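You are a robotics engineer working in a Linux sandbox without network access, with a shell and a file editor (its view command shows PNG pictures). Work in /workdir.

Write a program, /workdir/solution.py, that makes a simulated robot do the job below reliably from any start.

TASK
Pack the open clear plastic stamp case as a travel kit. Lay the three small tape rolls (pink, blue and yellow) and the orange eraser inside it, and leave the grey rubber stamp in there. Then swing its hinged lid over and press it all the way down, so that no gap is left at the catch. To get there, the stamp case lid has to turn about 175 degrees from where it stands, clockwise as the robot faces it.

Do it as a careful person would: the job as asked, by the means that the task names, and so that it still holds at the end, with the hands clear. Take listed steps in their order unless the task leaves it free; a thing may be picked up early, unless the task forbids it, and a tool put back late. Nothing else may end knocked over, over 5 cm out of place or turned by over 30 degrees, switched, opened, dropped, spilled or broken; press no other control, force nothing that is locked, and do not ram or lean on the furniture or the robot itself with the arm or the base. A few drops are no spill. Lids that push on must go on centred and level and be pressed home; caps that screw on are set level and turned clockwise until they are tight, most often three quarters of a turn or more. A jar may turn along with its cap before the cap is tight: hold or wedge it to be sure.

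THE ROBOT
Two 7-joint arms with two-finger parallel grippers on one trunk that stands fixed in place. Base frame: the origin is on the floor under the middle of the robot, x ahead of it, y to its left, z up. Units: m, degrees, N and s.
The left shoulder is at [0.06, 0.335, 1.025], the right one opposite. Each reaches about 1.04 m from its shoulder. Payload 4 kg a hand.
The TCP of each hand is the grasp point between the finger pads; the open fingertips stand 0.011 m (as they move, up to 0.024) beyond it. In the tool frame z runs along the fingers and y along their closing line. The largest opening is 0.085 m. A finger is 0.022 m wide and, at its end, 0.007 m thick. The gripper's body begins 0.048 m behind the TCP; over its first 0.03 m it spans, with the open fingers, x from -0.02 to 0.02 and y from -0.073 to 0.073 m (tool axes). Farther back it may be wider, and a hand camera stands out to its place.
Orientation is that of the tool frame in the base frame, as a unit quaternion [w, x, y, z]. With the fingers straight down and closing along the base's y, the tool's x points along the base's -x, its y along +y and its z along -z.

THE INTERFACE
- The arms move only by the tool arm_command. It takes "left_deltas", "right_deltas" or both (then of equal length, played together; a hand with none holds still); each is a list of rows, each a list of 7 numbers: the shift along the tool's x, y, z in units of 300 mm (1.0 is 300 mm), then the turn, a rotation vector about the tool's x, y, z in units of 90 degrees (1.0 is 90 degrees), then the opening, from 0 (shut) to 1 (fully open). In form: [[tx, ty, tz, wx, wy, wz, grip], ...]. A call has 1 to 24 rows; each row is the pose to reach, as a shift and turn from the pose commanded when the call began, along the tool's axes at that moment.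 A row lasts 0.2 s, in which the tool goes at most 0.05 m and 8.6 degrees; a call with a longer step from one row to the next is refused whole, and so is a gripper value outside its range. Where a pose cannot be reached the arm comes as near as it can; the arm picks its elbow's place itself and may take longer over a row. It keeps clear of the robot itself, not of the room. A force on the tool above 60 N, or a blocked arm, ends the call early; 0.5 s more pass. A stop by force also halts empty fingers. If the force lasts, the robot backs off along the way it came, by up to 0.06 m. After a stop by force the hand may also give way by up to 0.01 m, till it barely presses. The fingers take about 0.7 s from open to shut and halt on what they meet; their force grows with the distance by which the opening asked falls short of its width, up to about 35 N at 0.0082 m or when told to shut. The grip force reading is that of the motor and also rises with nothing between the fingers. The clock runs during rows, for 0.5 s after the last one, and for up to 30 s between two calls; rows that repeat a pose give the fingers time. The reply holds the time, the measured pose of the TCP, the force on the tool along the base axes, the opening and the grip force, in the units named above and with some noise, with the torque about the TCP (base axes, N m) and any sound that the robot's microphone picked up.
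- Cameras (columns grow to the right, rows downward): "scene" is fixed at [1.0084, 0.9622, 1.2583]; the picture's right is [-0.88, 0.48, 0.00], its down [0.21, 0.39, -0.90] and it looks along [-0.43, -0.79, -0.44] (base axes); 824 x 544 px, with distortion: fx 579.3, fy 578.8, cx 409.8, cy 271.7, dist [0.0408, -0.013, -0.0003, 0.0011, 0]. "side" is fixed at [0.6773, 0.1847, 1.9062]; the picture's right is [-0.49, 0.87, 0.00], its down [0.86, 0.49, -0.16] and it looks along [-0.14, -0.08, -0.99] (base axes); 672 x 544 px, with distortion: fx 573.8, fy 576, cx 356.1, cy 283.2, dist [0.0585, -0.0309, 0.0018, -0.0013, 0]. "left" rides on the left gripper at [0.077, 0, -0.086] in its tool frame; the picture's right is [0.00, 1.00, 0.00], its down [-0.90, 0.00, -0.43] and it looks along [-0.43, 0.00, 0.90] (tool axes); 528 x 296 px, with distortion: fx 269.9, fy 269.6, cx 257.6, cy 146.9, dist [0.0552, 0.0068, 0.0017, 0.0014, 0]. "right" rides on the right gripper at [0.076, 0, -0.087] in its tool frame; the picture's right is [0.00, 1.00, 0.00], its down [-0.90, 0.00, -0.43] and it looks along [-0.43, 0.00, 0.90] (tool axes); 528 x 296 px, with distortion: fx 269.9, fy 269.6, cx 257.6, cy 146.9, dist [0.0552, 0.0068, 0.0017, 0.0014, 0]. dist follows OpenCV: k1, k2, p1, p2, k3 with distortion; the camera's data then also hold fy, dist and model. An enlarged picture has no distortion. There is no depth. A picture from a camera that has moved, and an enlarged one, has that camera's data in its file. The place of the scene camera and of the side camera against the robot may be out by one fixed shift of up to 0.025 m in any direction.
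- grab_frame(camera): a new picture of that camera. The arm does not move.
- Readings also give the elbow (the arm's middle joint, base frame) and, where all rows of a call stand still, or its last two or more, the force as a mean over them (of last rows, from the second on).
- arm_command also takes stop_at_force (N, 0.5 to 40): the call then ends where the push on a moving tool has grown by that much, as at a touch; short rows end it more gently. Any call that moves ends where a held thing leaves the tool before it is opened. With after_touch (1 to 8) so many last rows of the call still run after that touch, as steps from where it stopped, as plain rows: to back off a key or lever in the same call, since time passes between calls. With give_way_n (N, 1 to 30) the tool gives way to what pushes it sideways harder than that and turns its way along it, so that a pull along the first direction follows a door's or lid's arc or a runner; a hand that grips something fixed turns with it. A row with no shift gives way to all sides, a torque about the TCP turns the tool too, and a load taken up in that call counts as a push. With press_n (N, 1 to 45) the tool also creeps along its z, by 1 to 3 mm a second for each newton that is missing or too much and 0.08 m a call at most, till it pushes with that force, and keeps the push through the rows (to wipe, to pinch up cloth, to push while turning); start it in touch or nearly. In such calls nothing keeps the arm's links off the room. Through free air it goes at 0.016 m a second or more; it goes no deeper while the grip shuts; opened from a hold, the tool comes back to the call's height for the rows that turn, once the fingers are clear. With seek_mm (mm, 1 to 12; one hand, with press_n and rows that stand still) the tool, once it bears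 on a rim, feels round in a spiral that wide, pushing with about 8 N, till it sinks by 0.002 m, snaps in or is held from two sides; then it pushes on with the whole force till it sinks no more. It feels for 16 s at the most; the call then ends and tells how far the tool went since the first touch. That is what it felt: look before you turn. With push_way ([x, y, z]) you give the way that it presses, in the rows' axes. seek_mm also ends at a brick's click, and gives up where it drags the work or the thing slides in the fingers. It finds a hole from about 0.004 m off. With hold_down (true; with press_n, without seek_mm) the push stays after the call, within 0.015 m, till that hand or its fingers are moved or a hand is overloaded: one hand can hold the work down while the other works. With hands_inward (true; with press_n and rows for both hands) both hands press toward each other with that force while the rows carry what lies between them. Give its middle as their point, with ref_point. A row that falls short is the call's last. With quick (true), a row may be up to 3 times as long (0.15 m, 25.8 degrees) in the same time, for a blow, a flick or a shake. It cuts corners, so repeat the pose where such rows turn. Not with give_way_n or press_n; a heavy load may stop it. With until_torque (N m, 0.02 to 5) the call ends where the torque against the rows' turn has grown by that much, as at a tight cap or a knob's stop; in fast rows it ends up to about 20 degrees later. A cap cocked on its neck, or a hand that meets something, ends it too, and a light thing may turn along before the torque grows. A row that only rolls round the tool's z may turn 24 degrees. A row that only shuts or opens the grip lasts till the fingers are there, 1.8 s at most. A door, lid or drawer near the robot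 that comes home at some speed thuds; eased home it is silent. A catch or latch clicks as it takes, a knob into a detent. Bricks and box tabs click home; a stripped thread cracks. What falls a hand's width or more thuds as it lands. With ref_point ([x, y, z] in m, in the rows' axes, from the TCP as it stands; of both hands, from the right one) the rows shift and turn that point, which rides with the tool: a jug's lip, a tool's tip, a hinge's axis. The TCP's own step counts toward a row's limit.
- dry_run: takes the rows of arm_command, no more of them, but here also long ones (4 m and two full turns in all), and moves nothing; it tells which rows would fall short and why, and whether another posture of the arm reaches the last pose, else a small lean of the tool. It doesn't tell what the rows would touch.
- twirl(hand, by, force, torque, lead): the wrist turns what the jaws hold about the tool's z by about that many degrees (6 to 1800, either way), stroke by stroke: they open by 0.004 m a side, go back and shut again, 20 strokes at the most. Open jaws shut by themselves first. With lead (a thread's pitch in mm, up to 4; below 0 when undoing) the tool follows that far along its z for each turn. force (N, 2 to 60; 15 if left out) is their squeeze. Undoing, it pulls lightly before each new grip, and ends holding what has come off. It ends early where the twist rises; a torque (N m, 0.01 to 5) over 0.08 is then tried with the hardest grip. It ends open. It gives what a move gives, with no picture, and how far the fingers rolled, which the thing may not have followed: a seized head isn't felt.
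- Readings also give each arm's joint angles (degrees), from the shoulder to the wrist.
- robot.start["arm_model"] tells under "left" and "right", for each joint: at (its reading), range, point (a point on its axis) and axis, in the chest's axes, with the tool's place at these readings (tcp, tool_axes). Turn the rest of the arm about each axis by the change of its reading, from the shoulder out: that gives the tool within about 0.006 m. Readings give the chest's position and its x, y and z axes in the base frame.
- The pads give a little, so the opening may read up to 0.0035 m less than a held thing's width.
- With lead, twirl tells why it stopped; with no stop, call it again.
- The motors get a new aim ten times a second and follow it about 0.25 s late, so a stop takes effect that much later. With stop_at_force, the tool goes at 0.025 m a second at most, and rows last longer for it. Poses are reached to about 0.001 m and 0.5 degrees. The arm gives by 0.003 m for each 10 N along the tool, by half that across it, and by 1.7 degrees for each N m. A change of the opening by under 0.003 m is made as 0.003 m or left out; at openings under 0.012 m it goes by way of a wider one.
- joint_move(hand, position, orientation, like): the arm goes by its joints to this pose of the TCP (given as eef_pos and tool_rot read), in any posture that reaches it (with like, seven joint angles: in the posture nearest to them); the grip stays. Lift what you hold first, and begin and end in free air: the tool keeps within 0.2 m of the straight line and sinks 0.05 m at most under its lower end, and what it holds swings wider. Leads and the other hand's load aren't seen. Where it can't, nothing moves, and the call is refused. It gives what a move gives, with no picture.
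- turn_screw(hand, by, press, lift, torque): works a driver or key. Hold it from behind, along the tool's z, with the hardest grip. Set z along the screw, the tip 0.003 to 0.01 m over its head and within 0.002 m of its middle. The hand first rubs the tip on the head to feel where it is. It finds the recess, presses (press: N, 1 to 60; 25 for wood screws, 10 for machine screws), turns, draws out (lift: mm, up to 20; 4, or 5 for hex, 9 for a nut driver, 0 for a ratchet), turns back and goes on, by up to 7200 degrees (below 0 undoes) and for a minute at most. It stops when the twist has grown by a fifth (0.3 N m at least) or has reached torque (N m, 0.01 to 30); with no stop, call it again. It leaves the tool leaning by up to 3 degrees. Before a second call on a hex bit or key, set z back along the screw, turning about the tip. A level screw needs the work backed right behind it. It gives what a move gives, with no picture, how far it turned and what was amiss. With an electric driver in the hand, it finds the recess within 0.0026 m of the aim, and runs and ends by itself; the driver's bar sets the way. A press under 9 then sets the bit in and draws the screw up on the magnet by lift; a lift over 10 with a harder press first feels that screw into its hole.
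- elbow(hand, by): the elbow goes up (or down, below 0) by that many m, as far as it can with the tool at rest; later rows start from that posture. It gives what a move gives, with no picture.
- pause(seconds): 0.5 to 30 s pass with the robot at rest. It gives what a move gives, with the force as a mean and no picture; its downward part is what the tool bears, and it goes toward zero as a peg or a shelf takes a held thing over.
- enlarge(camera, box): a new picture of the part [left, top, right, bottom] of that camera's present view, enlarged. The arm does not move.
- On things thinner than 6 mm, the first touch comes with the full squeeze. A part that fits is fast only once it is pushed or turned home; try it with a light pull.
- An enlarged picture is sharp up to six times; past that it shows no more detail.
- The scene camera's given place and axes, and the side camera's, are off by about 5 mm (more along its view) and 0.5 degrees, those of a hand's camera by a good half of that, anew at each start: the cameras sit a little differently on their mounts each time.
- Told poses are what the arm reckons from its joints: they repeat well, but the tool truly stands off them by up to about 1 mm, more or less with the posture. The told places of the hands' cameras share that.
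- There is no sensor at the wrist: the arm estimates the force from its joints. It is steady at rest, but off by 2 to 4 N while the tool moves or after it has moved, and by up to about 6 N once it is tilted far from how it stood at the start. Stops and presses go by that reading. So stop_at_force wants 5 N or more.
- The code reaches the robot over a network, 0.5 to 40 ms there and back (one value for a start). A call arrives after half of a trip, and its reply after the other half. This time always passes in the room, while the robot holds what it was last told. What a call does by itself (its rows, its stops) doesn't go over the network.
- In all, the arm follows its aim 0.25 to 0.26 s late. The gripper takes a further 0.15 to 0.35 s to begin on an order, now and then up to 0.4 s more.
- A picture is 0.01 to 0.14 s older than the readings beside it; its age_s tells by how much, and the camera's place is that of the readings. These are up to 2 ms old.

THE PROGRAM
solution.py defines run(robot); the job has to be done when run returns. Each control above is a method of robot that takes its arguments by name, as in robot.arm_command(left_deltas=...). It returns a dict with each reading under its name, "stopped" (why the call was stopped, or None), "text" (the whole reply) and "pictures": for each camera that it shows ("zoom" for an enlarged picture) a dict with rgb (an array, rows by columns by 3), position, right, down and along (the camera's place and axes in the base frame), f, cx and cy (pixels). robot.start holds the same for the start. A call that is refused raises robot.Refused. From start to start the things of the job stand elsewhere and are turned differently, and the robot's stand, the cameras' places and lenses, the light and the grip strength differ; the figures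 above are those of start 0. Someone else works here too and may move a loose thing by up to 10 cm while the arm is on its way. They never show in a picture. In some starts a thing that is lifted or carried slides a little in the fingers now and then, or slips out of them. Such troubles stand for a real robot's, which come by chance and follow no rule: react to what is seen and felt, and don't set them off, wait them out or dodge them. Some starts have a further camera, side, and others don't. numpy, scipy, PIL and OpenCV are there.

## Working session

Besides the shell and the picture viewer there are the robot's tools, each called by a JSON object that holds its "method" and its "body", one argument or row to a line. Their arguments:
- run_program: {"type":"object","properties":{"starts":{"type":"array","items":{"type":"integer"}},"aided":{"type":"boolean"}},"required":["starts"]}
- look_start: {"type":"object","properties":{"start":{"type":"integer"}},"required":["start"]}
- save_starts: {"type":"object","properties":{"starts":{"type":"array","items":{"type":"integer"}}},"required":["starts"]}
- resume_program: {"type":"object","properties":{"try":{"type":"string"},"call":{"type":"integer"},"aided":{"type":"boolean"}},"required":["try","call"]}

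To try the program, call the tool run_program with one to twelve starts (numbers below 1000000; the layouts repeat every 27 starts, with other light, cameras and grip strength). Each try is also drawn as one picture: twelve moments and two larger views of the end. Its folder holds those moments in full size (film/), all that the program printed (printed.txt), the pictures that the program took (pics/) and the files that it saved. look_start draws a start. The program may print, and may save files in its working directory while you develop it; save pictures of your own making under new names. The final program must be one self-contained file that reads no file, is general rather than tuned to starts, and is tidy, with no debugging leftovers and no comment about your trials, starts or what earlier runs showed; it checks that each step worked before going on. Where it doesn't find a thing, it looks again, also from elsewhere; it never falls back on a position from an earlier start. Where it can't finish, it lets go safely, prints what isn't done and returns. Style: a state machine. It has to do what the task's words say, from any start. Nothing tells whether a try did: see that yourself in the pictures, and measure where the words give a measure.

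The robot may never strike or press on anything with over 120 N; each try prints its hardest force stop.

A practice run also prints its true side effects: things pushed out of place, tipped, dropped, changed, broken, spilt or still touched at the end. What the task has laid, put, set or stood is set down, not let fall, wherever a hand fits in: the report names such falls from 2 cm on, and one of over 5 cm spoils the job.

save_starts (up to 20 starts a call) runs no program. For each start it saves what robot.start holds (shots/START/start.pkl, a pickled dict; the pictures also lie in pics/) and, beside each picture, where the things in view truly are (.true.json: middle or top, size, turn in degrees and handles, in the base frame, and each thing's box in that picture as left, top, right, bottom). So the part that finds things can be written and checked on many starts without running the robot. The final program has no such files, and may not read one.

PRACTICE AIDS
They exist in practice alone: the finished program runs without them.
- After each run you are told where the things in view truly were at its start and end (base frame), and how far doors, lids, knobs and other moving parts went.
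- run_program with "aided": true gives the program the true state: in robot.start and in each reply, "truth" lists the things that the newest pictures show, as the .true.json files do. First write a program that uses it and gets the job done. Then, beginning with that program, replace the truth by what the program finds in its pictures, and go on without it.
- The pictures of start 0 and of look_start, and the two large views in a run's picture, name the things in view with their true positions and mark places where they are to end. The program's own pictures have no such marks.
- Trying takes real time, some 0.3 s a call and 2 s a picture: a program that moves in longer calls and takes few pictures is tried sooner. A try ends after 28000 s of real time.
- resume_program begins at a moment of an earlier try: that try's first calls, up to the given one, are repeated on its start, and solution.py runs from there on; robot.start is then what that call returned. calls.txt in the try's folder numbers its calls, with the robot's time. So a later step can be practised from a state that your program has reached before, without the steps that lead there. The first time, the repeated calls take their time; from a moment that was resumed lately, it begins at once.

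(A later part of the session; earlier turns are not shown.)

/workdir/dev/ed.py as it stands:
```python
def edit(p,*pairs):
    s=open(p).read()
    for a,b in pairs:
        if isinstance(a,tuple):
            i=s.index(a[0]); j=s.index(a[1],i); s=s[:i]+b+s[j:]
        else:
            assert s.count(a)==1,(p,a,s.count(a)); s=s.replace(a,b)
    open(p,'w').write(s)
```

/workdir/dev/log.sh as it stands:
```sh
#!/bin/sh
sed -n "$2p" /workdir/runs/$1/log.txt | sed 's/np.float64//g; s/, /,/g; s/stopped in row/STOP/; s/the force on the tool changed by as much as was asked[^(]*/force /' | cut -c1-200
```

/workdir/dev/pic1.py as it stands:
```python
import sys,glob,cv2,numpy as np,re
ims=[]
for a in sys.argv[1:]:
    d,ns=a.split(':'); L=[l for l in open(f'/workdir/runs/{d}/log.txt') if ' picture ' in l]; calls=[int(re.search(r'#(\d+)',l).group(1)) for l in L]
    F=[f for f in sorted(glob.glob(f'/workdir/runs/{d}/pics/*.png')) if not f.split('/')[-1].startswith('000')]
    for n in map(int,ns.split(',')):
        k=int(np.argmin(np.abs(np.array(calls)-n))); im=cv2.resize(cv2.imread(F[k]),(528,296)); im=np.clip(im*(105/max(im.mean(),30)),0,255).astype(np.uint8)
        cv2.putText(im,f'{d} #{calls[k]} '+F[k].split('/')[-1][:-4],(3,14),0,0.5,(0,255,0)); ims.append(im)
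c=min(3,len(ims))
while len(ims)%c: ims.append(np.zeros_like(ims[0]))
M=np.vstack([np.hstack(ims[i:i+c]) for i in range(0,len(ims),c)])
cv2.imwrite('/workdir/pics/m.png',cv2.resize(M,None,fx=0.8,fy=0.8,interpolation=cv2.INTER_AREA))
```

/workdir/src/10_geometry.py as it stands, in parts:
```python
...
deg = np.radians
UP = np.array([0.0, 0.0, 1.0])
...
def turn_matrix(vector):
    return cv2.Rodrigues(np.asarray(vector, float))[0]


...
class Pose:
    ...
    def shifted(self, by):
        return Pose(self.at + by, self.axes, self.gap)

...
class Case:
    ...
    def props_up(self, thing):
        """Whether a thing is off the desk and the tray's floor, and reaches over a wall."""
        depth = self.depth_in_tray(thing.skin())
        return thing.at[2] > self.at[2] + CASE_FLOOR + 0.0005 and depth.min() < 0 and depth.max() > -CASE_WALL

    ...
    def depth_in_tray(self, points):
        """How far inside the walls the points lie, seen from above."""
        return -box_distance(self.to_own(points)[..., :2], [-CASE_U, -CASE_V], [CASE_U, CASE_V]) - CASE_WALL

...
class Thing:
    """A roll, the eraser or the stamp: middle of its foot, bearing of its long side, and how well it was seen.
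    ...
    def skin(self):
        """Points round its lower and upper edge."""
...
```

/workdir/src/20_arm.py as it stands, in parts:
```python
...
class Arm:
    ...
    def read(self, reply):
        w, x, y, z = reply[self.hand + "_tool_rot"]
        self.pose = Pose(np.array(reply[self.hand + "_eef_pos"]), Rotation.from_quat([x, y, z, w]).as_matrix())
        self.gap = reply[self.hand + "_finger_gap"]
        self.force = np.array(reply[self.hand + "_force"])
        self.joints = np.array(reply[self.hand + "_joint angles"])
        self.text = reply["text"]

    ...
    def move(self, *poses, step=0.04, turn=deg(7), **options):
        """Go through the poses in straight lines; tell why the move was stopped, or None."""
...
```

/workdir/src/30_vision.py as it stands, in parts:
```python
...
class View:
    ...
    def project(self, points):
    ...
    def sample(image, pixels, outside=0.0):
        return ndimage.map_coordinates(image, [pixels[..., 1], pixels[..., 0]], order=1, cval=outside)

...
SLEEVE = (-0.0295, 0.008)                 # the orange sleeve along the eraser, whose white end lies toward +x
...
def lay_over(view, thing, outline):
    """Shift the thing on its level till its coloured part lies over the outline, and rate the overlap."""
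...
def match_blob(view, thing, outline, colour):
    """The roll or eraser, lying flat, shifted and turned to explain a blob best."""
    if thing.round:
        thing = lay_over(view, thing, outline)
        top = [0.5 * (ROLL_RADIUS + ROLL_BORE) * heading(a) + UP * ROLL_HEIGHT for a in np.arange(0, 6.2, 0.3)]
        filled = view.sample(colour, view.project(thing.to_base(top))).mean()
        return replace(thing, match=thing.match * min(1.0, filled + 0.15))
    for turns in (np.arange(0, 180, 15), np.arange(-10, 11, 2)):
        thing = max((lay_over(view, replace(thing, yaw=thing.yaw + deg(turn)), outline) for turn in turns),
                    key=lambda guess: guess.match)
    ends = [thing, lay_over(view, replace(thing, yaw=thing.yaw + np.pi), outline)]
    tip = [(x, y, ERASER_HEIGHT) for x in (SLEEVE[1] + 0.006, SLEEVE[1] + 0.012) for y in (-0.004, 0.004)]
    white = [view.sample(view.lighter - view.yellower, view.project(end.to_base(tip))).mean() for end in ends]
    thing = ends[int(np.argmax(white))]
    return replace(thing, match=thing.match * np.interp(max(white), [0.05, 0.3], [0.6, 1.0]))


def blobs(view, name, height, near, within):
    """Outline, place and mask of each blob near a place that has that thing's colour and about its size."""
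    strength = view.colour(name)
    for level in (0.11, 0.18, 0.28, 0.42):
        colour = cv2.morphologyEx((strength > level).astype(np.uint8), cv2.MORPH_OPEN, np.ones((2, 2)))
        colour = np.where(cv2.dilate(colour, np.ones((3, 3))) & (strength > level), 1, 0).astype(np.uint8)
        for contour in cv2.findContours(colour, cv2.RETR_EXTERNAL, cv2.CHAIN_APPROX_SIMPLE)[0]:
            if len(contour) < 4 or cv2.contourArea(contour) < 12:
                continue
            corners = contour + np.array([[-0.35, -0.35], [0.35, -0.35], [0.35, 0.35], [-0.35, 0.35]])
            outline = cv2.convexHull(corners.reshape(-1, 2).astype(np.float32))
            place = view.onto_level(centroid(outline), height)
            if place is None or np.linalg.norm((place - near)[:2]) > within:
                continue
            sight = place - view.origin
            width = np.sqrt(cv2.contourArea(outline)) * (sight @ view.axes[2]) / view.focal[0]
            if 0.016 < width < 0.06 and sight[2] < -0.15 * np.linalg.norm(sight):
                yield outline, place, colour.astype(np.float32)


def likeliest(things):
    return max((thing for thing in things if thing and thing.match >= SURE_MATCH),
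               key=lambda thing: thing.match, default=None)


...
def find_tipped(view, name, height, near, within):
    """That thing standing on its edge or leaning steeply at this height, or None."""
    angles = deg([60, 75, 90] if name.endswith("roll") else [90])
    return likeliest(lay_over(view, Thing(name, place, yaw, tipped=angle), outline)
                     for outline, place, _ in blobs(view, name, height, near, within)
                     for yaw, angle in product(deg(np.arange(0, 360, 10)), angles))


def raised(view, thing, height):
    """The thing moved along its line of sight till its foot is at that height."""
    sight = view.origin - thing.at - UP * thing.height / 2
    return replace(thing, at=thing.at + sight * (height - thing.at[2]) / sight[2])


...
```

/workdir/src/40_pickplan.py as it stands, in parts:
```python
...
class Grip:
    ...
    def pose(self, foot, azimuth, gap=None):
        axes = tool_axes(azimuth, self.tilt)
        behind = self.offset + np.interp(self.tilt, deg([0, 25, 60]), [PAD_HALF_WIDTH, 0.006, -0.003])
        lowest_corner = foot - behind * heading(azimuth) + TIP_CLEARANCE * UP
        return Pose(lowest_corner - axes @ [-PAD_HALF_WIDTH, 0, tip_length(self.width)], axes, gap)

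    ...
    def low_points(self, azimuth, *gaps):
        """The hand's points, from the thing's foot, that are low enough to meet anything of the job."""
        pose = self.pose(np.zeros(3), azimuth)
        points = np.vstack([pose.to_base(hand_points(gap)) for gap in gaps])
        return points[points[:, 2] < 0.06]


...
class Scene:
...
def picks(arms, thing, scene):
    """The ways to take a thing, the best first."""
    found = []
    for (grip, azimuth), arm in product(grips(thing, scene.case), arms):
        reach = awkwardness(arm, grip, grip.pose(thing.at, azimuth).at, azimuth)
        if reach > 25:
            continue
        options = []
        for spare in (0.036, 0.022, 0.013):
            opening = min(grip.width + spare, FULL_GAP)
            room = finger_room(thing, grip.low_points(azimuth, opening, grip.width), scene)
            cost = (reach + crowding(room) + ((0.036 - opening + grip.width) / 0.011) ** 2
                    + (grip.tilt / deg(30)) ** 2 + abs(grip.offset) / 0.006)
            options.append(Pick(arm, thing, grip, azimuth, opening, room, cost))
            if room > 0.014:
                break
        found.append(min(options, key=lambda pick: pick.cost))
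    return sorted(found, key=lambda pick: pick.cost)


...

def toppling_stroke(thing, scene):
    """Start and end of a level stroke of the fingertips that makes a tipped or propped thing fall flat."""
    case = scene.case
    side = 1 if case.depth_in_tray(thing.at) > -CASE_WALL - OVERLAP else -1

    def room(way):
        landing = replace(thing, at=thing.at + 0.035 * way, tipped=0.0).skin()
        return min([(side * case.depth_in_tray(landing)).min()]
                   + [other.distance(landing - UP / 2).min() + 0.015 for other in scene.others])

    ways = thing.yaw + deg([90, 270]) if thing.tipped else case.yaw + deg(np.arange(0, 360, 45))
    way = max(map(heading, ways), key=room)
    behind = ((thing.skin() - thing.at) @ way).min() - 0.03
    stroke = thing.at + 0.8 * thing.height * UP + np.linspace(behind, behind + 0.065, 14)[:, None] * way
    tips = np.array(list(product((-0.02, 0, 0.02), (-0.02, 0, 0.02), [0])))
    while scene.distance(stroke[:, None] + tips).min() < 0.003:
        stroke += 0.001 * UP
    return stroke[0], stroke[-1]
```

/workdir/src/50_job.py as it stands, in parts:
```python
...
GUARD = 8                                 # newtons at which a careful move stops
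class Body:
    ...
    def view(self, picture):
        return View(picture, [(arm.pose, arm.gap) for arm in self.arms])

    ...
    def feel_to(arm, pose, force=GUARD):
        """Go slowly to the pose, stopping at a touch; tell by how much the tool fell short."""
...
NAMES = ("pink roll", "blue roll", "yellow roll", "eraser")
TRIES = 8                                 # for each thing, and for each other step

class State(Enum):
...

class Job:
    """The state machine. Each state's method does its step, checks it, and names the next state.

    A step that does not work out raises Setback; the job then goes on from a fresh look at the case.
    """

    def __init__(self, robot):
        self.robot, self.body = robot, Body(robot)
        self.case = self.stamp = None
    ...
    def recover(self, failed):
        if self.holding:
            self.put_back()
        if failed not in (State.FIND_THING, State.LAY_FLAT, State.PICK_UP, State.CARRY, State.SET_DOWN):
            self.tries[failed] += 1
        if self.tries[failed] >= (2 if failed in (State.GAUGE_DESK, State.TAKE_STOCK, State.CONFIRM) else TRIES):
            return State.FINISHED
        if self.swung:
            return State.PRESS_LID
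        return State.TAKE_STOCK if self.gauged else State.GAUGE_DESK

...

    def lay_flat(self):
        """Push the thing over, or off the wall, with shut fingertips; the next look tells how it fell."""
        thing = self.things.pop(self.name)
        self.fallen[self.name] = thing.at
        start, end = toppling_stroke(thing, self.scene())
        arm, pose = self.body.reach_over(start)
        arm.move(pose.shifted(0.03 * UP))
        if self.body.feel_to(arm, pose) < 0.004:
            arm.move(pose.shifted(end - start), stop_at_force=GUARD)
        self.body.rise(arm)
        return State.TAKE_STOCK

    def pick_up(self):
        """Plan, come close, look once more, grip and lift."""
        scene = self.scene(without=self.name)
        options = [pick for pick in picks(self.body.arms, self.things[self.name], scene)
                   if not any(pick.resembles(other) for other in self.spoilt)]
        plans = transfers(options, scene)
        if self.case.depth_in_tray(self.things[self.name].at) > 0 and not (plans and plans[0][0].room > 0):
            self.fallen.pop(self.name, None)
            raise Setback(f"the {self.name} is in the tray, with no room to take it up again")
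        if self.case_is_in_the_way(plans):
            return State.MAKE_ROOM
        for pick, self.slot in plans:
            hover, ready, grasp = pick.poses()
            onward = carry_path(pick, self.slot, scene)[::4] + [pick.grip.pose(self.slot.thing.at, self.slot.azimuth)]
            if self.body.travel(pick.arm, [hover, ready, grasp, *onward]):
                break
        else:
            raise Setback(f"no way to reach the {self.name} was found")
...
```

```bash
cd /workdir && cat > dev/seq.sh <<'E'
#!/bin/sh
for s in "$@"; do echo == $s; grep -E "DROP|SETBACK|height|picture|^[A-Z]" /workdir/runs/$s/log.txt | sed 's/ picture / /; s/  */ /g; s/TAKE_STOCK/TS/; s/FIND_THING/FT/; s/PICK_UP/PU/; s/ roll//g; s/ left//; s/ right//; s/ err.*tip//; s/SETBACK the /!/; s/fingers did not get hold.*/nohold/; s/ is in the tray, with no.*/ noroom/; s/ out of the fingers//; s/height /h/; s/CARRY/C/; s/SET_DOWN/SD/' | tr '\n' ' ' | sed 's/  */ /g' | cut -c1-1800; echo; done
E
chmod +x dev/seq.sh; dev/seq.sh 018_start7 018_start10 018_start14 018_start13 018_start16
```

```text
== 018_start7
GLANCE GAUGE_DESK #3 TS #13 FT yellow #15 PU yellow #21 !yellow has been moved TS #24 FT pink #26 PU pink #32 DROP 15 TS #44 FT pink #46 #48 h4 0 23 PU pink #53 C #59 !case is not where it was TS #67 #69 FT yellow #71 PU yellow #76 C #82 SD TS #89 FT eraser #91 PU eraser #98 DROP 17 TS #110 FT eraser #112 #114 h4 0 0 PU eraser #119 !eraser slipped TS #129 FT eraser #131 #133 h4 0 0 PU eraser #138 !eraser slipped TS #148 FT eraser #150 #152 h4 0 0 PU eraser #157 !eraser slipped TS #167 FT eraser #169 #171 h4 0 0 PU eraser #176 !nohold TS #184 FT eraser #186 #188 h4 0 0 PU eraser #193 !eraser slipped TS #203 FT eraser #205 #207 h4 0 0 PU eraser #212 !eraser slipped TS #222 FT eraser #224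 #226 h4 0 0 PU eraser #231 !eraser slipped TS #241 FT blue #245 PU blue #250 DROP -7 TS #262 FT blue #264 #266 h7 0 47 LAY_FLAT TS #276 FT blue #278 #280 h0 0 0 PU blue #286 C #292 SD TS #299 RETURN_CASE TS #313 SWING_LID #315 PRESS_LID #328 CONFIRM #338 END 556 s sim 392 s real 

== 018_start10
GLANCE GAUGE_DESK #3 TS #13 FT pink #15 PU pink #21 DROP 12 TS #33 FT pink #35 #37 h12 0 25 LAY_FLAT TS #47 FT pink #49 #51 h4 0 0 PU pink #56 C #62 !case is not where it was TS #70 #72 FT yellow #74 PU yellow #79 DROP 7 TS #92 FT yellow #94 #96 h12 0 27 LAY_FLAT TS #106 FT yellow #108 #110 h4 0 0 PU yellow #115 C #121 SD TS #129 FT eraser #132 PU eraser #137 DROP 1 TS #149 FT eraser #151 #153 h4 90 90 LAY_FLAT TS #163 FT eraser #165 #167 h4 90 90 LAY_FLAT TS #177 FT eraser #179 #181 h43 90 90 LAY_FLAT TS #191 FT eraser #193 #195 h37 90 90 LAY_FLAT TS #205 FT eraser #207 #209 h36 90 90 LAY_FLAT TS #219 FT eraser #221 #223 h4 90 90 LAY_FLAT TS #233 FT eraser #235 #237 h59 90 90 LAY_FLAT TS #247 FT blue #249 PU blue #254 DROP 12 TS #266 FT blue #268 #270 h4 0 24 PU blue #276 C #282 SD TS #289 FT yellow #291 #293 h11 0 35 LAY_FLAT TS #303 FT yellow #305 #307 h0 0 0 PU yellow #312 C #318 SD TS #325 SWING_LID #327 PRESS_LID #342 CONFIRM #351 END 515 s sim 349 s real 

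== 018_start14
GLANCE GAUGE_DESK #3 TS #13 FT pink #16 PU pink #22 DROP -19 TS #34 FT pink #36 #38 h27 0 5 LAY_FLAT TS #48 FT pink #50 #52 h26 0 5 LAY_FLAT TS #62 FT pink #64 #66 h28 0 5 LAY_FLAT TS #76 FT pink #78 #80 h25 0 5 LAY_FLAT TS #90 FT pink #92 #94 h27 0 5 PU pink #99 C #105 SD TS #112 FT yellow #115 PU yellow #121 DROP 1 TS #134 FT yellow #136 #138 h23 0 5 LAY_FLAT TS #148 FT yellow #150 #152 h4 0 25 PU yellow #157 !nohold TS #165 FT yellow #167 #169 h4 0 24 PU yellow #174 !nohold TS #182 FT yellow #184 #186 h11 0 24 LAY_FLAT TS #196 FT yellow #198 #200 h4 0 0 PU yellow #205 !nohold TS #213 FT yellow #215 #217 h4 0 0 PU yellow #222 !nohold TS #230 FT yellow #232 #234 h4 0 0 PU yellow #239 !nohold TS #247 FT blue #249 PU blue #254 !blue has been moved TS #257 FT blue #259 PU blue #264 C #270 SD TS #277 FT eraser #279 PU eraser #285 DROP 4 TS #297 FT eraser #299 #301 h19 0 2 LAY_FLAT TS #311 FT eraser #313 #315 h22 0 0 PU eraser #320 C #326 SD TS #333 SWING_LID #335 PRESS_LID #349 CONFIRM #358 END 537 s sim 342 s real 

== 018_start13
GLANCE GAUGE_DESK #3 TS #13 FT eraser #15 #17 h0 0 0 PU eraser #23 DROP 17 TS #35 FT eraser #37 #39 h4 0 180 PU eraser #44 C #50 SD TS #56 FT blue #58 PU blue #64 DROP 0 TS #76 FT blue #78 #80 h24 0 12 LAY_FLAT TS #90 FT blue #92 #94 h18 0 6 LAY_FLAT TS #104 FT blue #106 #108 h4 0 21 PU blue !blue noroom TS #110 FT pink #113 PU pink #119 DROP 15 TS #131 FT pink #133 #135 h10 0 24 LAY_FLAT TS #145 FT pink #147 #149 h11 0 0 PU pink #154 !pink slipped TS #164 FT pink #166 #168 h4 0 0 PU pink #173 C #179 SD TS #186 FT blue #188 #190 h4 0 21 PU blue !blue noroom TS #192 FT yellow #196 PU yellow #202 DROP -6 TS #214 FT yellow #216 #218 h9 0 42 LAY_FLAT TS #228 FT yellow #230 #232 h0 0 0 PU yellow MAKE_ROOM #234 TS #247 FT yellow #249 PU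 yellow #254 C #260 SD TS #267 FT blue #269 #271 h4 0 21 PU blue !blue noroom TS #273 FT blue #275 #277 h4 0 21 PU blue !blue noroom TS #279 FT blue #281 #283 h4 0 21 PU blue !blue noroom TS #285 RETURN_CASE TS #298 SWING_LID #300 PRESS_LID #314 !lid still stands 42 mm high PRESS_LID #324 !lid still stands 40 mm high PRESS_LID #334 !lid still stands 38 mm high PRESS_LID #344 !lid still stands 37 mm high PRESS_LID #354 !lid still stands 36 mm high PRESS_LID #364 !lid still stands 35 mm high PRESS_LID #374 !lid still stands 34 mm high PRESS_LID #384 !lid still stands 32 mm high END 591 s sim 384 s real 

== 018_start16
GLANCE GAUGE_DESK #3 TS #13 FT yellow #15 PU yellow #21 DROP 13 TS #33 FT yellow #35 #37 h10 0 24 LAY_FLAT TS #47 FT yellow #49 #51 h4 0 0 PU yellow !yellow noroom TS #53 FT pink #55 PU pink #60 DROP -19 TS #72 FT pink #74 #76 h7 0 29 LAY_FLAT TS #86 FT pink #88 #90 h0 0 0 PU pink #95 C #101 SD TS #108 FT blue #111 PU blue #117 DROP 16 TS #129 FT blue #131 #133 h4 0 0 PU blue #138 C #144 SD TS #151 FT yellow #153 #155 h4 0 0 PU yellow #160 !nohold TS #168 FT eraser #172 PU eraser #177 DROP -5 TS #190 FT eraser #192 #194 h47 90 90 LAY_FLAT TS #204 FT eraser #206 #208 h46 90 90 LAY_FLAT TS #218 FT eraser #220 #222 h46 90 90 LAY_FLAT TS #232 FT eraser #234 #236 h45 90 90 LAY_FLAT TS #246 FT eraser #248 #250 h47 90 90 LAY_FLAT TS #260 FT eraser #262 #264 h46 90 90 LAY_FLAT TS #274 FT eraser #276 #278 h44 90 90 LAY_FLAT TS #288 FT yellow #290 #292 h4 0 0 PU yellow #297 !nohold TS #305 FT yellow #307 #309 h4 0 0 PU yellow #314 C #320 !case is not where it was TS #328 FT yellow #330 #332 h4 0 0 PU yellow !yellow noroom TS #334 FT yellow #336 #338 h9 0 0 PU yellow #343 !nohold TS #351 RETURN_CASE TS #364 SWING_LID #366 PRESS_LID #380 !lid still stands 10 mm high PRESS_LID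 #389 !lid still stands 10 mm high PRESS_LID #398 !lid still stands 10 mm high PRESS_LID #407 !lid still stands 10 mm high PRESS_LID #416 !lid still stands 10 mm high PRESS_LID #425 !lid still stands 10 mm high PRESS_LID #434 !lid still stands 10 mm high PRESS_LID #443 !lid still stands 10 mm high END 692 s sim 428 s real 
```

```bash
cd /workdir && python3 dev/pic1.py 018_start7:59,112,119 018_start10:62,179,181 018_start14:36,205,157 018_start13:106 018_start16:192,194; dev/log.sh 018_start7 '1,900' | grep -A8 "#119 " | cut -c1-150;  dev/log.sh 018_start14 '1,900' | grep -A9 -E "#(38|205) " | cut -c1-120
```

```text
   #119 picture right
   #120 arm_c r t193 p[0.7078,-0.0555,0.8231] g0.0439 F[0.0,2.2,-0.7]  (175.0,[0.672,-0.217,0.781],[1.0,-0.04])
   #121 arm_c r t194 p[0.7077,-0.0551,0.7928] g0.0439 F[-0.1,0.7,-0.8]  (175.0,[0.672,-0.218,0.781],[1.0,-0.04])
   #122 arm_c r t200 p[0.7077,-0.0551,0.7933] g0.0248 F[-0.3,0.1,1.3]  (175.0,[0.659,-0.223,0.781],[0.99,-0.12])
   #123 arm_c r t202 p[0.7079,-0.0555,0.827] g0.0256 F[-1.0,0.9,-4.5]  (175.0,[0.661,-0.222,0.781],[0.99,-0.1])
   #124 pause r t203 p[0.7078,-0.0555,0.8265] g0.0256 F[-1.0,0.7,-4.5]  (175.0,[0.662,-0.223,0.781],[0.99,-0.1])
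   #125 arm_c r t204 p[0.7082,-0.0552,0.8277] g0.0364 F[-0.7,-0.1,-1.5]  (175.0,[0.663,-0.218,0.781],[1.0,-0.1])
  SETBACK the eraser slipped out of the fingers
  pick right 36 0.022 0.01 az 353 0.044 2 27.0 [ 0.7259 -0.0578  0.7641] slot [ 48. -48.] 1.6
   #38 picture left
  height 27 err [-1.  3.  3.] tip 0 5
LAY_FLAT 
   #39 joint l t74 p[0.6377,0.0887,0.9446] g0.0851 F[0.4,-1.2,-1.4]  (175.0,[0.724,0.095,0.781],[0.9,0.45])
   #41 arm_c l t76 p[0.6378,0.0884,0.9441] g0.0 F[0.2,-0.9,-1.3]  (175.0,[0.724,0.095,0.781],[0.9,0.45])
   #42 arm_c l t77 p[0.6383,0.088,0.8552] g0.0 F[-0.3,0.1,-0.4]  (175.0,[0.724,0.095,0.781],[0.9,0.45])
   #43 arm_c l t79 p[0.6376,0.0881,0.8238] g0.0 F[0.5,1.2,-0.3]  (175.0,[0.724,0.095,0.781],[0.9,0.45])
   #44 arm_c l t82 p[0.6675,0.0297,0.8245] g0.0 F[-0.4,0.4,-0.3]  (175.0,[0.724,0.095,0.781],[0.9,0.45])
   #45 arm_c l t83 p[0.6667,0.0305,0.889] g0.0 F[-0.2,0.1,-2.8]  (175.0,[0.724,0.095,0.781],[0.89,0.45])
TAKE_STOCK 
--
   #205 picture left
   #206 arm_c l t303 p[0.6532,0.0964,0.8207] g0.0805 F[-0.1,1.2,-1.8]  (175.0,[0.732,0.097,0.781],[0.89,0.46])
   #207 arm_c l t304 p[0.6532,0.0963,0.7908] g0.0805 F[-0.3,0.4,-0.1]  (175.0,[0.732,0.097,0.781],[0.89,0.46])
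   #208 arm_c l t310 p[0.6519,0.0955,0.7911] g0.0475 F[-3.0,0.3,0.8]  (175.0,[0.736,0.099,0.781],[0.89,0.46])
   #209 arm_c l t311 p[0.6532,0.0962,0.791] g0.0799 F[0.3,1.0,0.1]  (175.0,[0.736,0.099,0.781],[0.89,0.46])
   #210 arm_c l t313 p[0.6533,0.0965,0.8213] g0.0799 F[-1.0,0.8,-2.0]  (175.0,[0.736,0.099,0.781],[0.89,0.46])
  SETBACK the fingers did not get hold of the yellow roll
  pick left 36 0.044 0.0 az 297 0.07999999999999999 2 16.7 [0.6566 0.0903 0.7636] slot [-48.  40.] 2.5
TAKE_STOCK 
   #211 arm_c l t314 p[0.6533,0.0971,0.8898] g0.0799 F[-0.4,1.6,-0.7]  (175.0,[0.736,0.099,0.781],[0.89,0.46])
```

View /workdir/pics/m.png

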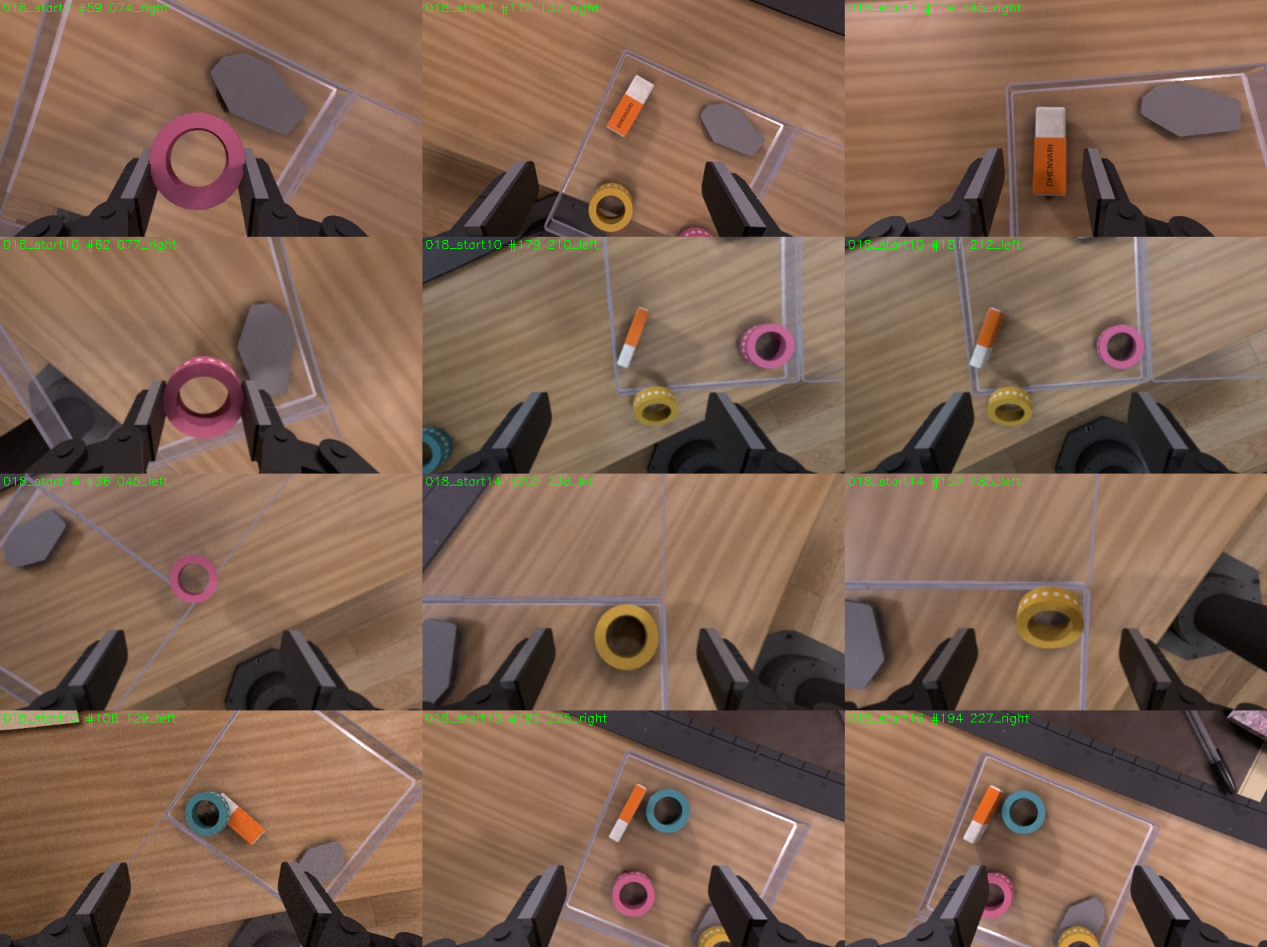

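```bash
cd /workdir && python3 - <<'E'
import sys,re; sys.path.insert(0,'dev')
from ed import edit
edit('src/30_vision.py',
(('''    ends = [thing, lay_over(view''','def blobs('),'''    return with_white_end(view, thing, outline)


def with_white_end(view, thing, outline):
    """The eraser turned so that its bare end lies where the view is white; it rates lower if neither end is."""
    ends = [thing, lay_over(view, replace(thing, yaw=thing.yaw + np.pi), outline)]
    tip = np.array([(x, y, 0) for x in (SLEEVE[1] + 0.006, SLEEVE[1] + 0.012) for y in (-0.003, 0.003)])
    tips = [end.at + end.height * UP + tip @ turn_matrix(UP * end.yaw).T for end in ends]
    white = [view.sample(view.lighter - view.yellower, view.project(points)).mean() for points in tips]
    thing = ends[int(np.argmax(white))]
    return replace(thing, match=thing.match * np.interp(max(white), [0.05, 0.3], [0.6, 1.0]))


'''),
(('''    angles = deg([60, 75, 90]''','def raised('),'''    turns = deg(np.arange(0, 360, 10))
    angles = deg([60, 75, 90] if name.endswith("roll") else [90])
    found = []
    for outline, place, _ in blobs(view, name, height, near, within):
        thing = max((lay_over(view, Thing(name, place, yaw, tipped=angle), outline)
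                     for yaw, angle in product(turns, angles)), key=lambda guess: guess.match)
        found.append(thing if thing.round else with_white_end(view, thing, outline))
    return likeliest(found)


'''))
edit('src/40_pickplan.py',
('grip.low_points(azimuth, opening, grip.width), scene)','grip.low_points(azimuth, *np.linspace(grip.width, opening, 4)), scene)'),
('''def toppling_stroke(thing, scene):
    """Start and end of a level stroke of the fingertips that makes a tipped or propped thing fall flat."""
''','''def nudging_stroke(thing, scene):
    """Start and end of a level stroke of the fingertips toward free room.

    It topples a tipped thing, pushes a propped one off its wall, and draws a flat one along by its top.
    """
'''),
('''    behind = ((thing.skin()''','''    if not thing.tipped and not case.props_up(thing):
        top = thing.at + (thing.height - 0.003) * UP
        return top, top + 0.045 * way
    behind = ((thing.skin()'''),
('thing.at + 0.8 * thing.height * UP + np','thing.at + max(0.8 * thing.height * np.sin(thing.tipped), 0.003) * UP\n    stroke = stroke + np'))
s=open('src/40_pickplan.py').read()
s=s.replace('''    stroke = thing.at + max(0.8 * thing.height * np.sin(thing.tipped), 0.003) * UP
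    stroke = stroke + np.linspace''','''    height = 0.8 * thing.height if thing.tipped else 0.003
    stroke = thing.at + height * UP + np.linspace''')
open('src/40_pickplan.py','w').write(s)
edit('src/50_job.py',
(('''        if self.case.depth_in_tray(self.things[self.name].at) > 0 and not (plans''','''        if self.case_is_in_the_way'''),
'''        if self.case.depth_in_tray(self.things[self.name].at) > 0 and not (plans and plans[0][0].room > 0.002):
            return State.NUDGE
'''),
('''"""Push the thing over, or off the wall, with shut fingertips; the next look tells how it fell."""''',
 '''"""With shut fingertips, bring the thing to lie flat and free; the next look tells how it went."""'''),
('toppling_stroke','nudging_stroke'),('def lay_flat','def nudge'),
('''        if self.body.feel_to(arm, pose) < 0.004:
            arm.move(pose.shifted(end - start), stop_at_force=GUARD)
''','''        if self.body.feel_to(arm, pose, force=6) < 0.012:
            arm.move(arm.aim.shifted(end - start), stop_at_force=GUARD)
'''),
('''        if self.tries[failed] >= (2 if failed in (State.GAUGE_DESK, State.TAKE_STOCK, State.CONFIRM) else TRIES):''',
 '''        if self.tries[failed] >= STEP_TRIES.get(failed, TRIES):'''),
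('''class Job:''','''STEP_TRIES = {State.GAUGE_DESK: 2, State.TAKE_STOCK: 2, State.PRESS_LID: 4, State.CONFIRM: 2}


class Job:'''),
('# for each thing, and for each other step','# for each thing, and for each step that has no count of its own'))
s=open('src/50_job.py').read().replace('LAY_FLAT','NUDGE'); open('src/50_job.py','w').write(s)
E
dev/build.sh dev/x_log.py dev/x_drop.py
```

```text
1764 solution.py
```

{"method": "run_program", "body": {
  "starts": [0,7,10,13,14,16],
  "aided": true
}}

```text
start 0: the program ran to its end; ended at 435 s after 280 calls; force stops 0; side effects: none; picture: runs/019_start0/film.png
truly, at the start (base frame, m): washi tape roll middle [0.591, -0.216, 0.767], turned 157.0 degrees; stamp case top [0.733, 0.198, 0.766], turned -101.0 degrees; washi tape roll middle [0.644, 0.427, 0.767], turned -82.0 degrees; washi tape roll middle [0.688, 0.002, 0.767], turned 48.0 degrees; eraser middle [0.697, 0.588, 0.766], turned 81.0 degrees; stamp case lid middle [0.769, 0.38, 0.791], turned to 175.0 degrees (shut 0.0, open 175.0)
truly, at the end (base frame, m): washi tape roll middle [0.747, 0.223, 0.773], turned -142.0 degrees; stamp case top [0.753, 0.188, 0.766], turned -101.0 degrees; washi tape roll middle [0.816, 0.207, 0.774], turned -118.0 degrees; washi tape roll middle [0.787, 0.141, 0.774], turned 111.0 degrees; eraser middle [0.699, 0.148, 0.771], turned -11.0 degrees; stamp case lid middle [0.752, 0.187, 0.783], turned to -0.0 degrees (shut 0.0, open 175.0)
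truly, parts that move: stamp case lid turns from 0 (shut) to 175 (open) degrees: 175 at the start, -0 to 175 on the way, -0 at the end; journal front pages turns from 0 (shut) to 183 (open) degrees: 180.8 at the start, 180.8 to 180.8 on the way, 180.8 at the end; pink clip jaw turns from 0 (shut) to 34 (open) degrees: 11.9 at the start, 11.9 to 11.9 on the way, 11.9 at the end; written journal page turns from 0 (shut) to 181 (open) degrees: -0 at the start, -0 to -0 on the way, -0 at the end; blue paint flip lid turns from 0 (shut) to 150 (open) degrees: -0 at the start, -0 to -0 on the way, -0 at the end
drop blue roll 3
CARRY: dropped
drop eraser -14
CARRY: dropped
drop yellow roll 16
CARRY: dropped
drop pink roll 14
CARRY: dropped
Done: the case is packed and shut.

start 7: the program ran to its end; ended at 471 s after 292 calls; force stops 0; side effects: none; picture: runs/019_start7/film.png
truly, at the start (base frame, m): washi tape roll middle [0.845, -0.499, 0.767], turned 24.0 degrees; stamp case top [0.763, -0.118, 0.764], turned 91.0 degrees; washi tape roll middle [0.71, 0.221, 0.767], turned 27.0 degrees; washi tape roll middle [0.68, -0.468, 0.767], turned 140.0 degrees; eraser middle [0.795, 0.079, 0.766], turned -21.0 degrees; stamp case lid middle [0.766, -0.304, 0.789], turned to 175.0 degrees (shut 0.0, open 175.0)
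truly, at the end (base frame, m): washi tape roll middle [0.713, -0.075, 0.771], turned 88.0 degrees; stamp case top [0.769, -0.118, 0.764], turned 93.0 degrees; washi tape roll middle [0.711, -0.164, 0.771], turned 2.0 degrees; washi tape roll middle [0.754, -0.138, 0.771], turned 125.0 degrees; eraser middle [0.816, -0.063, 0.77], turned 25.0 degrees; stamp case lid middle [0.769, -0.117, 0.781], turned to -0.0 degrees (shut 0.0, open 175.0)
truly, parts that move: stamp case lid turns from 0 (shut) to 175 (open) degrees: 175 at the start, -0 to 175 on the way, -0 at the end; journal front pages turns from 0 (shut) to 183 (open) degrees: 180.8 at the start, 180.8 to 180.8 on the way, 180.8 at the end; written journal page turns from 0 (shut) to 181 (open) degrees: -0 at the start, -0 to -0 on the way, -0 at the end; blank journal page turns from 0 (shut) to 181 (open) degrees: -0 at the start, -0 to -0 on the way, -0 at the end; pink clip jaw turns from 0 (shut) to 34 (open) degrees: 11.9 at the start, 11.9 to 11.9 on the way, 11.9 at the end
drop yellow roll 15
CARRY: dropped
drop pink roll 17
CARRY: dropped
CARRY: the carry ended early: stopped in row 2 (left hand): the arm was blocked; the commanded pose is now the measured one
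drop eraser -7
CARRY: dropped
drop blue roll -7
CARRY: dropped
Done: the case is packed and shut.

start 10: the program ran to its end; ended at 580 s after 371 calls; force stops 0; side effects: none; picture: runs/019_start10/film.png
truly, at the start (base frame, m): washi tape roll middle [0.612, -0.351, 0.767], turned 55.0 degrees; stamp case top [0.696, -0.048, 0.764], turned 69.0 degrees; washi tape roll middle [0.669, 0.279, 0.767], turned -109.0 degrees; washi tape roll middle [0.642, -0.529, 0.767], turned -41.0 degrees; eraser middle [0.655, 0.163, 0.766], turned 125.0 degrees; stamp case lid middle [0.631, -0.222, 0.789], turned to 175.0 degrees (shut 0.0, open 175.0)
truly, at the end (base frame, m): washi tape roll middle [0.626, -0.039, 0.771], turned 38.0 degrees; stamp case top [0.698, -0.043, 0.764], turned 69.0 degrees; washi tape roll middle [0.753, -0.012, 0.771], turned -131.0 degrees; washi tape roll middle [0.618, -0.084, 0.771], turned -23.0 degrees; eraser middle [0.678, -0.082, 0.775], turned 145.0 degrees; stamp case lid middle [0.698, -0.043, 0.796], turned to 9.2 degrees (shut 0.0, open 175.0)
truly, parts that move: stamp case lid turns from 0 (shut) to 175 (open) degrees: 175 at the start, 7.5 to 175 on the way, 9.2 at the end; journal front pages turns from 0 (shut) to 183 (open) degrees: 180.8 at the start, 180.8 to 180.8 on the way, 180.8 at the end; written journal page turns from 0 (shut) to 181 (open) degrees: -0 at the start, -0 to -0 on the way, -0 at the end; blank journal page turns from 0 (shut) to 181 (open) degrees: -0 at the start, -0 to -0 on the way, -0 at the end; pink clip jaw turns from 0 (shut) to 34 (open) degrees: 11.9 at the start, 11.9 to 11.9 on the way, 11.9 at the end
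drop pink roll 12
CARRY: dropped
PICK_UP: the pink roll has been moved
drop yellow roll 7
CARRY: dropped
CARRY: the case is not where it was
drop eraser 1
CARRY: dropped
drop blue roll 12
CARRY: dropped
PRESS_LID: the lid still stands 23 mm high
PRESS_LID: the lid still stands 23 mm high
PRESS_LID: the lid still stands 22 mm high
PRESS_LID: the lid still stands 21 mm high
Not done: the eraser is not in the case; the lid is not pressed shut

start 13: the program ran to its end; ended at 476 s after 296 calls; force stops 0; side effects: none; picture: runs/019_start13/film.png
truly, at the start (base frame, m): washi tape roll middle [0.839, -0.113, 0.767], turned -168.0 degrees; stamp case top [0.737, 0.105, 0.764], turned -47.0 degrees; washi tape roll middle [0.697, 0.505, 0.767], turned 32.0 degrees; washi tape roll middle [0.786, -0.318, 0.767], turned 159.0 degrees; eraser middle [0.693, 0.336, 0.766], turned 20.0 degrees; stamp case lid middle [0.612, 0.242, 0.789], turned to 175.0 degrees (shut 0.0, open 175.0); cling stamp middle [0.655, 0.087, 0.765], turned -46.0 degrees
truly, at the end (base frame, m): washi tape roll middle [0.805, 0.115, 0.771], turned 173.0 degrees; stamp case top [0.739, 0.115, 0.764], turned -47.0 degrees; washi tape roll middle [0.747, 0.064, 0.771], turned 37.0 degrees; washi tape roll middle [0.703, 0.135, 0.771], turned -174.0 degrees; eraser middle [0.754, 0.185, 0.77], turned -25.0 degrees; stamp case lid middle [0.739, 0.114, 0.781], turned to -0.0 degrees (shut 0.0, open 175.0)
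truly, parts that move: stamp case lid turns from 0 (shut) to 175 (open) degrees: 175 at the start, -0 to 175 on the way, -0 at the end; journal front pages turns from 0 (shut) to 183 (open) degrees: 180.8 at the start, 180.8 to 180.8 on the way, 180.8 at the end; pink clip jaw turns from 0 (shut) to 34 (open) degrees: 11.9 at the start, 11.9 to 11.9 on the way, 11.9 at the end; written journal page turns from 0 (shut) to 181 (open) degrees: -0 at the start, -0 to -0 on the way, -0 at the end; blank journal page turns from 0 (shut) to 181 (open) degrees: -0 at the start, -0 to -0 on the way, -0 at the end
drop eraser 17
CARRY: dropped
drop blue roll 0
CARRY: dropped
drop pink roll 15
CARRY: dropped
drop yellow roll -6
CARRY: dropped
Done: the case is packed and shut.

start 14: the program ran to its end; ended at 503 s after 302 calls; force stops 0; side effects: plain sheet was pushed out of place; picture: runs/019_start14/film.png
truly, at the start (base frame, m): washi tape roll middle [0.63, -0.112, 0.767], turned 92.0 degrees; stamp case top [0.682, 0.178, 0.764], turned 116.0 degrees; washi tape roll middle [0.722, 0.401, 0.767], turned -113.0 degrees; washi tape roll middle [0.622, -0.329, 0.767], turned 87.0 degrees; eraser middle [0.586, 0.48, 0.766], turned 31.0 degrees; stamp case lid middle [0.764, 0.012, 0.789], turned to 175.0 degrees (shut 0.0, open 175.0)
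truly, at the end (base frame, m): washi tape roll middle [0.717, 0.238, 0.771], turned 91.0 degrees; stamp case top [0.69, 0.18, 0.764], turned 117.0 degrees; washi tape roll middle [0.676, 0.168, 0.771], turned -44.0 degrees; washi tape roll middle [0.674, 0.109, 0.771], turned 147.0 degrees; eraser middle [0.637, 0.213, 0.77], turned 25.0 degrees; stamp case lid middle [0.69, 0.181, 0.781], turned to -0.0 degrees (shut 0.0, open 175.0)
truly, parts that move: stamp case lid turns from 0 (shut) to 175 (open) degrees: 175 at the start, -0 to 175 on the way, -0 at the end; journal front pages turns from 0 (shut) to 183 (open) degrees: 180.8 at the start, 180.8 to 180.8 on the way, 180.8 at the end; pink clip jaw turns from 0 (shut) to 34 (open) degrees: 11.9 at the start, 11.9 to 11.9 on the way, 11.9 at the end; written journal page turns from 0 (shut) to 181 (open) degrees: -0 at the start, -0 to -0 on the way, -0 at the end; blank journal page turns from 0 (shut) to 181 (open) degrees: -0 at the start, -0 to -0 on the way, -0 at the end; blue paint flip lid turns from 0 (shut) to 150 (open) degrees: -0 at the start, -0 to -0 on the way, -0 at the end
PICK_UP: the pink roll has been moved
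drop eraser -19
CARRY: dropped
drop blue roll 1
CARRY: dropped
drop yellow roll 4
CARRY: dropped
Done: the case is packed and shut.

start 16: the program ran to its end; ended at 342 s after 212 calls; force stops 0; side effects: none; picture: runs/019_start16/film.png
truly, at the start (base frame, m): washi tape roll middle [0.711, -0.364, 0.767], turned -155.0 degrees; stamp case top [0.714, -0.125, 0.764], turned 0.0 degrees; washi tape roll middle [0.725, 0.287, 0.767], turned -75.0 degrees; washi tape roll middle [0.628, -0.316, 0.767], turned 97.0 degrees; eraser middle [0.746, 0.376, 0.766], turned -166.0 degrees; stamp case lid middle [0.529, -0.124, 0.789], turned to 175.0 degrees (shut 0.0, open 175.0)
truly, at the end (base frame, m): washi tape roll middle [0.765, -0.172, 0.771], turned -126.0 degrees; stamp case top [0.713, -0.122, 0.764], turned -2.0 degrees; washi tape roll middle [0.761, -0.105, 0.771], turned -21.0 degrees; washi tape roll middle [0.668, -0.087, 0.771], turned 118.0 degrees; eraser middle [0.718, -0.104, 0.77], turned 87.0 degrees; stamp case lid middle [0.714, -0.122, 0.781], turned to -0.0 degrees (shut 0.0, open 175.0)
truly, parts that move: stamp case lid turns from 0 (shut) to 175 (open) degrees: 175 at the start, -0 to 175 on the way, -0 at the end; journal front pages turns from 0 (shut) to 183 (open) degrees: 180.8 at the start, 180.8 to 180.8 on the way, 180.8 at the end; written journal page turns from 0 (shut) to 181 (open) degrees: -0 at the start, -0 to -0 on the way, -0 at the end; pink clip jaw turns from 0 (shut) to 34 (open) degrees: 11.9 at the start, 11.9 to 11.9 on the way, 11.9 at the end; blank journal page turns from 0 (shut) to 181 (open) degrees: -0 at the start, -0 to -0 on the way, -0 at the end
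PICK_UP: the yellow roll is no longer there
drop pink roll 13
CARRY: dropped
drop blue roll -19
CARRY: dropped
drop eraser 16
CARRY: dropped
Done: the case is packed and shut.
```

```bash
cd /workdir && dev/seq.sh 019_start14 019_start10; dev/log.sh 019_start7 '1,900' | grep -B24 -A6 "was blocked; the" | head -36| cut -c1-130
```

```text
== 019_start14
GLANCE GAUGE_DESK #3 TS #13 FT pink #16 PU pink #22 !pink has been moved TS #25 FT pink #28 #30 h0 0 0 PU pink #35 C #41 SD TS #48 #50 #52 FT eraser #54 #56 h0 0 0 PU eraser #61 DROP -19 TS #72 FT eraser #74 #76 h0 0 0 PU eraser #81 C #87 SD TS #93 FT blue #95 #97 h0 0 0 PU blue #102 DROP 1 TS #114 FT blue #116 #118 h12 0 28 NUDGE TS #128 FT blue #130 #132 h4 0 0 PU blue #137 C #143 SD TS #150 FT pink #152 #154 h0 0 0 PU pink MAKE_ROOM #156 TS #169 FT pink #171 PU pink #176 C #182 SD TS #189 FT yellow #193 PU yellow #200 DROP 4 TS #213 FT yellow #215 #217 h21 0 4 NUDGE TS #227 FT yellow #229 #231 h4 0 1 PU yellow NUDGE TS #241 FT yellow #243 #245 h4 0 1 PU yellow #250 C #256 SD TS #263 RETURN_CASE TS #276 SWING_LID #278 PRESS_LID #292 CONFIRM #301 END 502 s sim 346 s real 

== 019_start10
GLANCE GAUGE_DESK #3 TS #13 FT pink #15 PU pink #21 DROP 12 TS #33 FT pink #35 #37 h4 0 25 PU pink #42 !pink has been moved TS #45 FT pink #47 #49 h4 0 0 PU pink #54 C #60 SD TS #67 FT yellow #69 PU yellow #74 DROP 7 TS #87 FT yellow #89 #91 h12 0 30 NUDGE TS #101 FT yellow #103 #105 h4 0 0 PU yellow #111 C #117 !case is not where it was TS #125 FT eraser #127 PU eraser #132 DROP 1 TS #144 FT eraser #146 #148 h4 90 90 NUDGE TS #158 FT eraser #160 #162 h4 90 90 NUDGE TS #172 FT eraser #174 #176 h4 90 90 NUDGE TS #186 FT eraser #188 #190 h4 90 90 NUDGE TS #200 FT eraser #202 #204 h4 90 90 NUDGE TS #214 FT eraser #216 #218 h4 90 90 NUDGE TS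 #228 FT eraser #230 #232 h4 90 90 NUDGE TS #242 FT blue #244 PU blue #249 DROP 12 TS #261 FT blue #263 #265 h15 0 27 NUDGE TS #275 FT blue #277 #279 h12 0 0 PU blue #285 C #291 SD TS #299 RETURN_CASE TS #312 SWING_LID #314 PRESS_LID #335 !lid still stands 23 mm high PRESS_LID #344 !lid still stands 23 mm high PRESS_LID #353 !lid still stands 22 mm high PRESS_LID #363 !lid still stands 21 mm high END 580 s sim 345 s real 

TAKE_STOCK 
   #86 arm_c r t136 p[0.8144,-0.1829,0.8897] g0.0583 F[-0.8,2.9,-1.1]  (175.0,[0.769,-0.207,0.781],[1.0,0.02])
   #87 joint r t138 p[0.7272,-0.1227,1.0121] g0.0583 F[-1.2,0.4,-0.4]  (175.0,[0.769,-0.207,0.781],[1.0,0.02])
   #88 arm_c r t140 p[0.7278,-0.123,1.0119] g0.0853 F[-0.7,0.3,-0.2]  (175.0,[0.769,-0.207,0.781],[1.0,0.02])
   #89 picture right
  case [ 0.7655 -0.1109  0.7601] 90.6 {'e': ([199.0,-32.0],(0.95)),'y': ([-26.0,56.0],(0.98)),'p': ([-65.0,-56.0],(0.96))} 0.53
FIND_THING pink roll
   #90 joint r t142 p[0.7833,-0.1837,0.8953] g0.0853 F[-0.9,0.6,-0.9]  (175.0,[0.769,-0.207,0.781],[1.0,0.02])
   #91 picture right
   #92 arm_c r t143 p[0.7962,-0.2525,0.8959] g0.0853 F[-0.2,0.4,0.4]  (175.0,[0.769,-0.207,0.781],[1.0,0.02])
   #93 picture right
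  height 9 err [-2.  4.  3.] tip 0 7
PICK_UP pink roll
   #94 joint r t147 p[0.3798,-0.4503,1.1405] g0.0853 F[0.7,0.0,0.3]  (175.0,[0.769,-0.207,0.781],[1.0,0.02])
   #95 joint l t151 p[0.8147,-0.1647,0.9124] g0.0853 F[1.4,1.7,1.6]  (175.0,[0.769,-0.207,0.781],[1.0,0.02])
   #97 arm_c l t153 p[0.8149,-0.1638,0.9127] g0.0803 F[1.4,1.4,2.7]  (175.0,[0.769,-0.207,0.781],[1.0,0.02])
   #98 arm_c l t154 p[0.8147,-0.1633,0.8228] g0.0803 F[2.8,-0.7,1.5]  (175.0,[0.769,-0.207,0.781],[1.0,0.02])
   #99 picture left
   #100 arm_c l t155 p[0.8188,-0.1706,0.8231] g0.0803 F[1.2,0.6,3.2]  (175.0,[0.769,-0.207,0.781],[1.0,0.02])
   #101 arm_c l t156 p[0.8187,-0.1706,0.7931] g0.0803 F[1.1,0.5,2.0]  (175.0,[0.769,-0.207,0.781],[1.0,0.02])
   #102 arm_c l t158 p[0.8186,-0.1706,0.7932] g0.0457 F[0.4,0.3,2.6]  (175.0,[0.769,-0.207,0.781],[1.0,0.02])
   #103 arm_c l t160 p[0.8477,-0.184,0.7994] g0.0454 F[-33.9,11.3,18.5]  (175.0,[0.78,-0.216,0.798],[0.98,0.0])
  pick left 60 0.044 0.0 az 301 0.07999999999999999 4 13.5 [ 0.8239 -0.1798  0.7695] slot [ 16. -24.] 6.0
CARRY 
   #104 arm_c l t161 p[0.8463,-0.1858,0.8] g0.0454 F[-5.1,5.5,4.3] STOP 2 (left hand): the arm was blocked; the commanded pose is 
  SETBACK the carry ended early: STOP 2 (left hand): the arm was blocked; the commanded pose is now the measured one
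   #105 arm_c l t164 p[0.8923,-0.1631,0.8196] g0.0443 F[0.9,-0.2,1.9]  (175.0,[0.774,-0.209,0.781],[1.0,0.0])
   #106 arm_c l t165 p[0.892,-0.1628,0.7971] g0.0443 F[3.8,3.4,6.8]  (175.0,[0.773,-0.209,0.781],[1.0,0.0])
   #107 arm_c l t166 p[0.8914,-0.1622,0.795] g0.058 F[3.7,1.4,6.8]  (175.0,[0.764,-0.21,0.781],[1.0,0.0])
   #108 arm_c l t167 p[0.8914,-0.1637,0.8232] g0.058 F[1.9,2.1,0.1]  (175.0,[0.762,-0.211,0.781],[1.0,0.0])
TAKE_STOCK 
   #109 arm_c l t169 p[0.8935,-0.1644,0.8939] g0.058 F[1.5,-0.2,0.7]  (175.0,[0.762,-0.211,0.781],[1.0,0.0])
```

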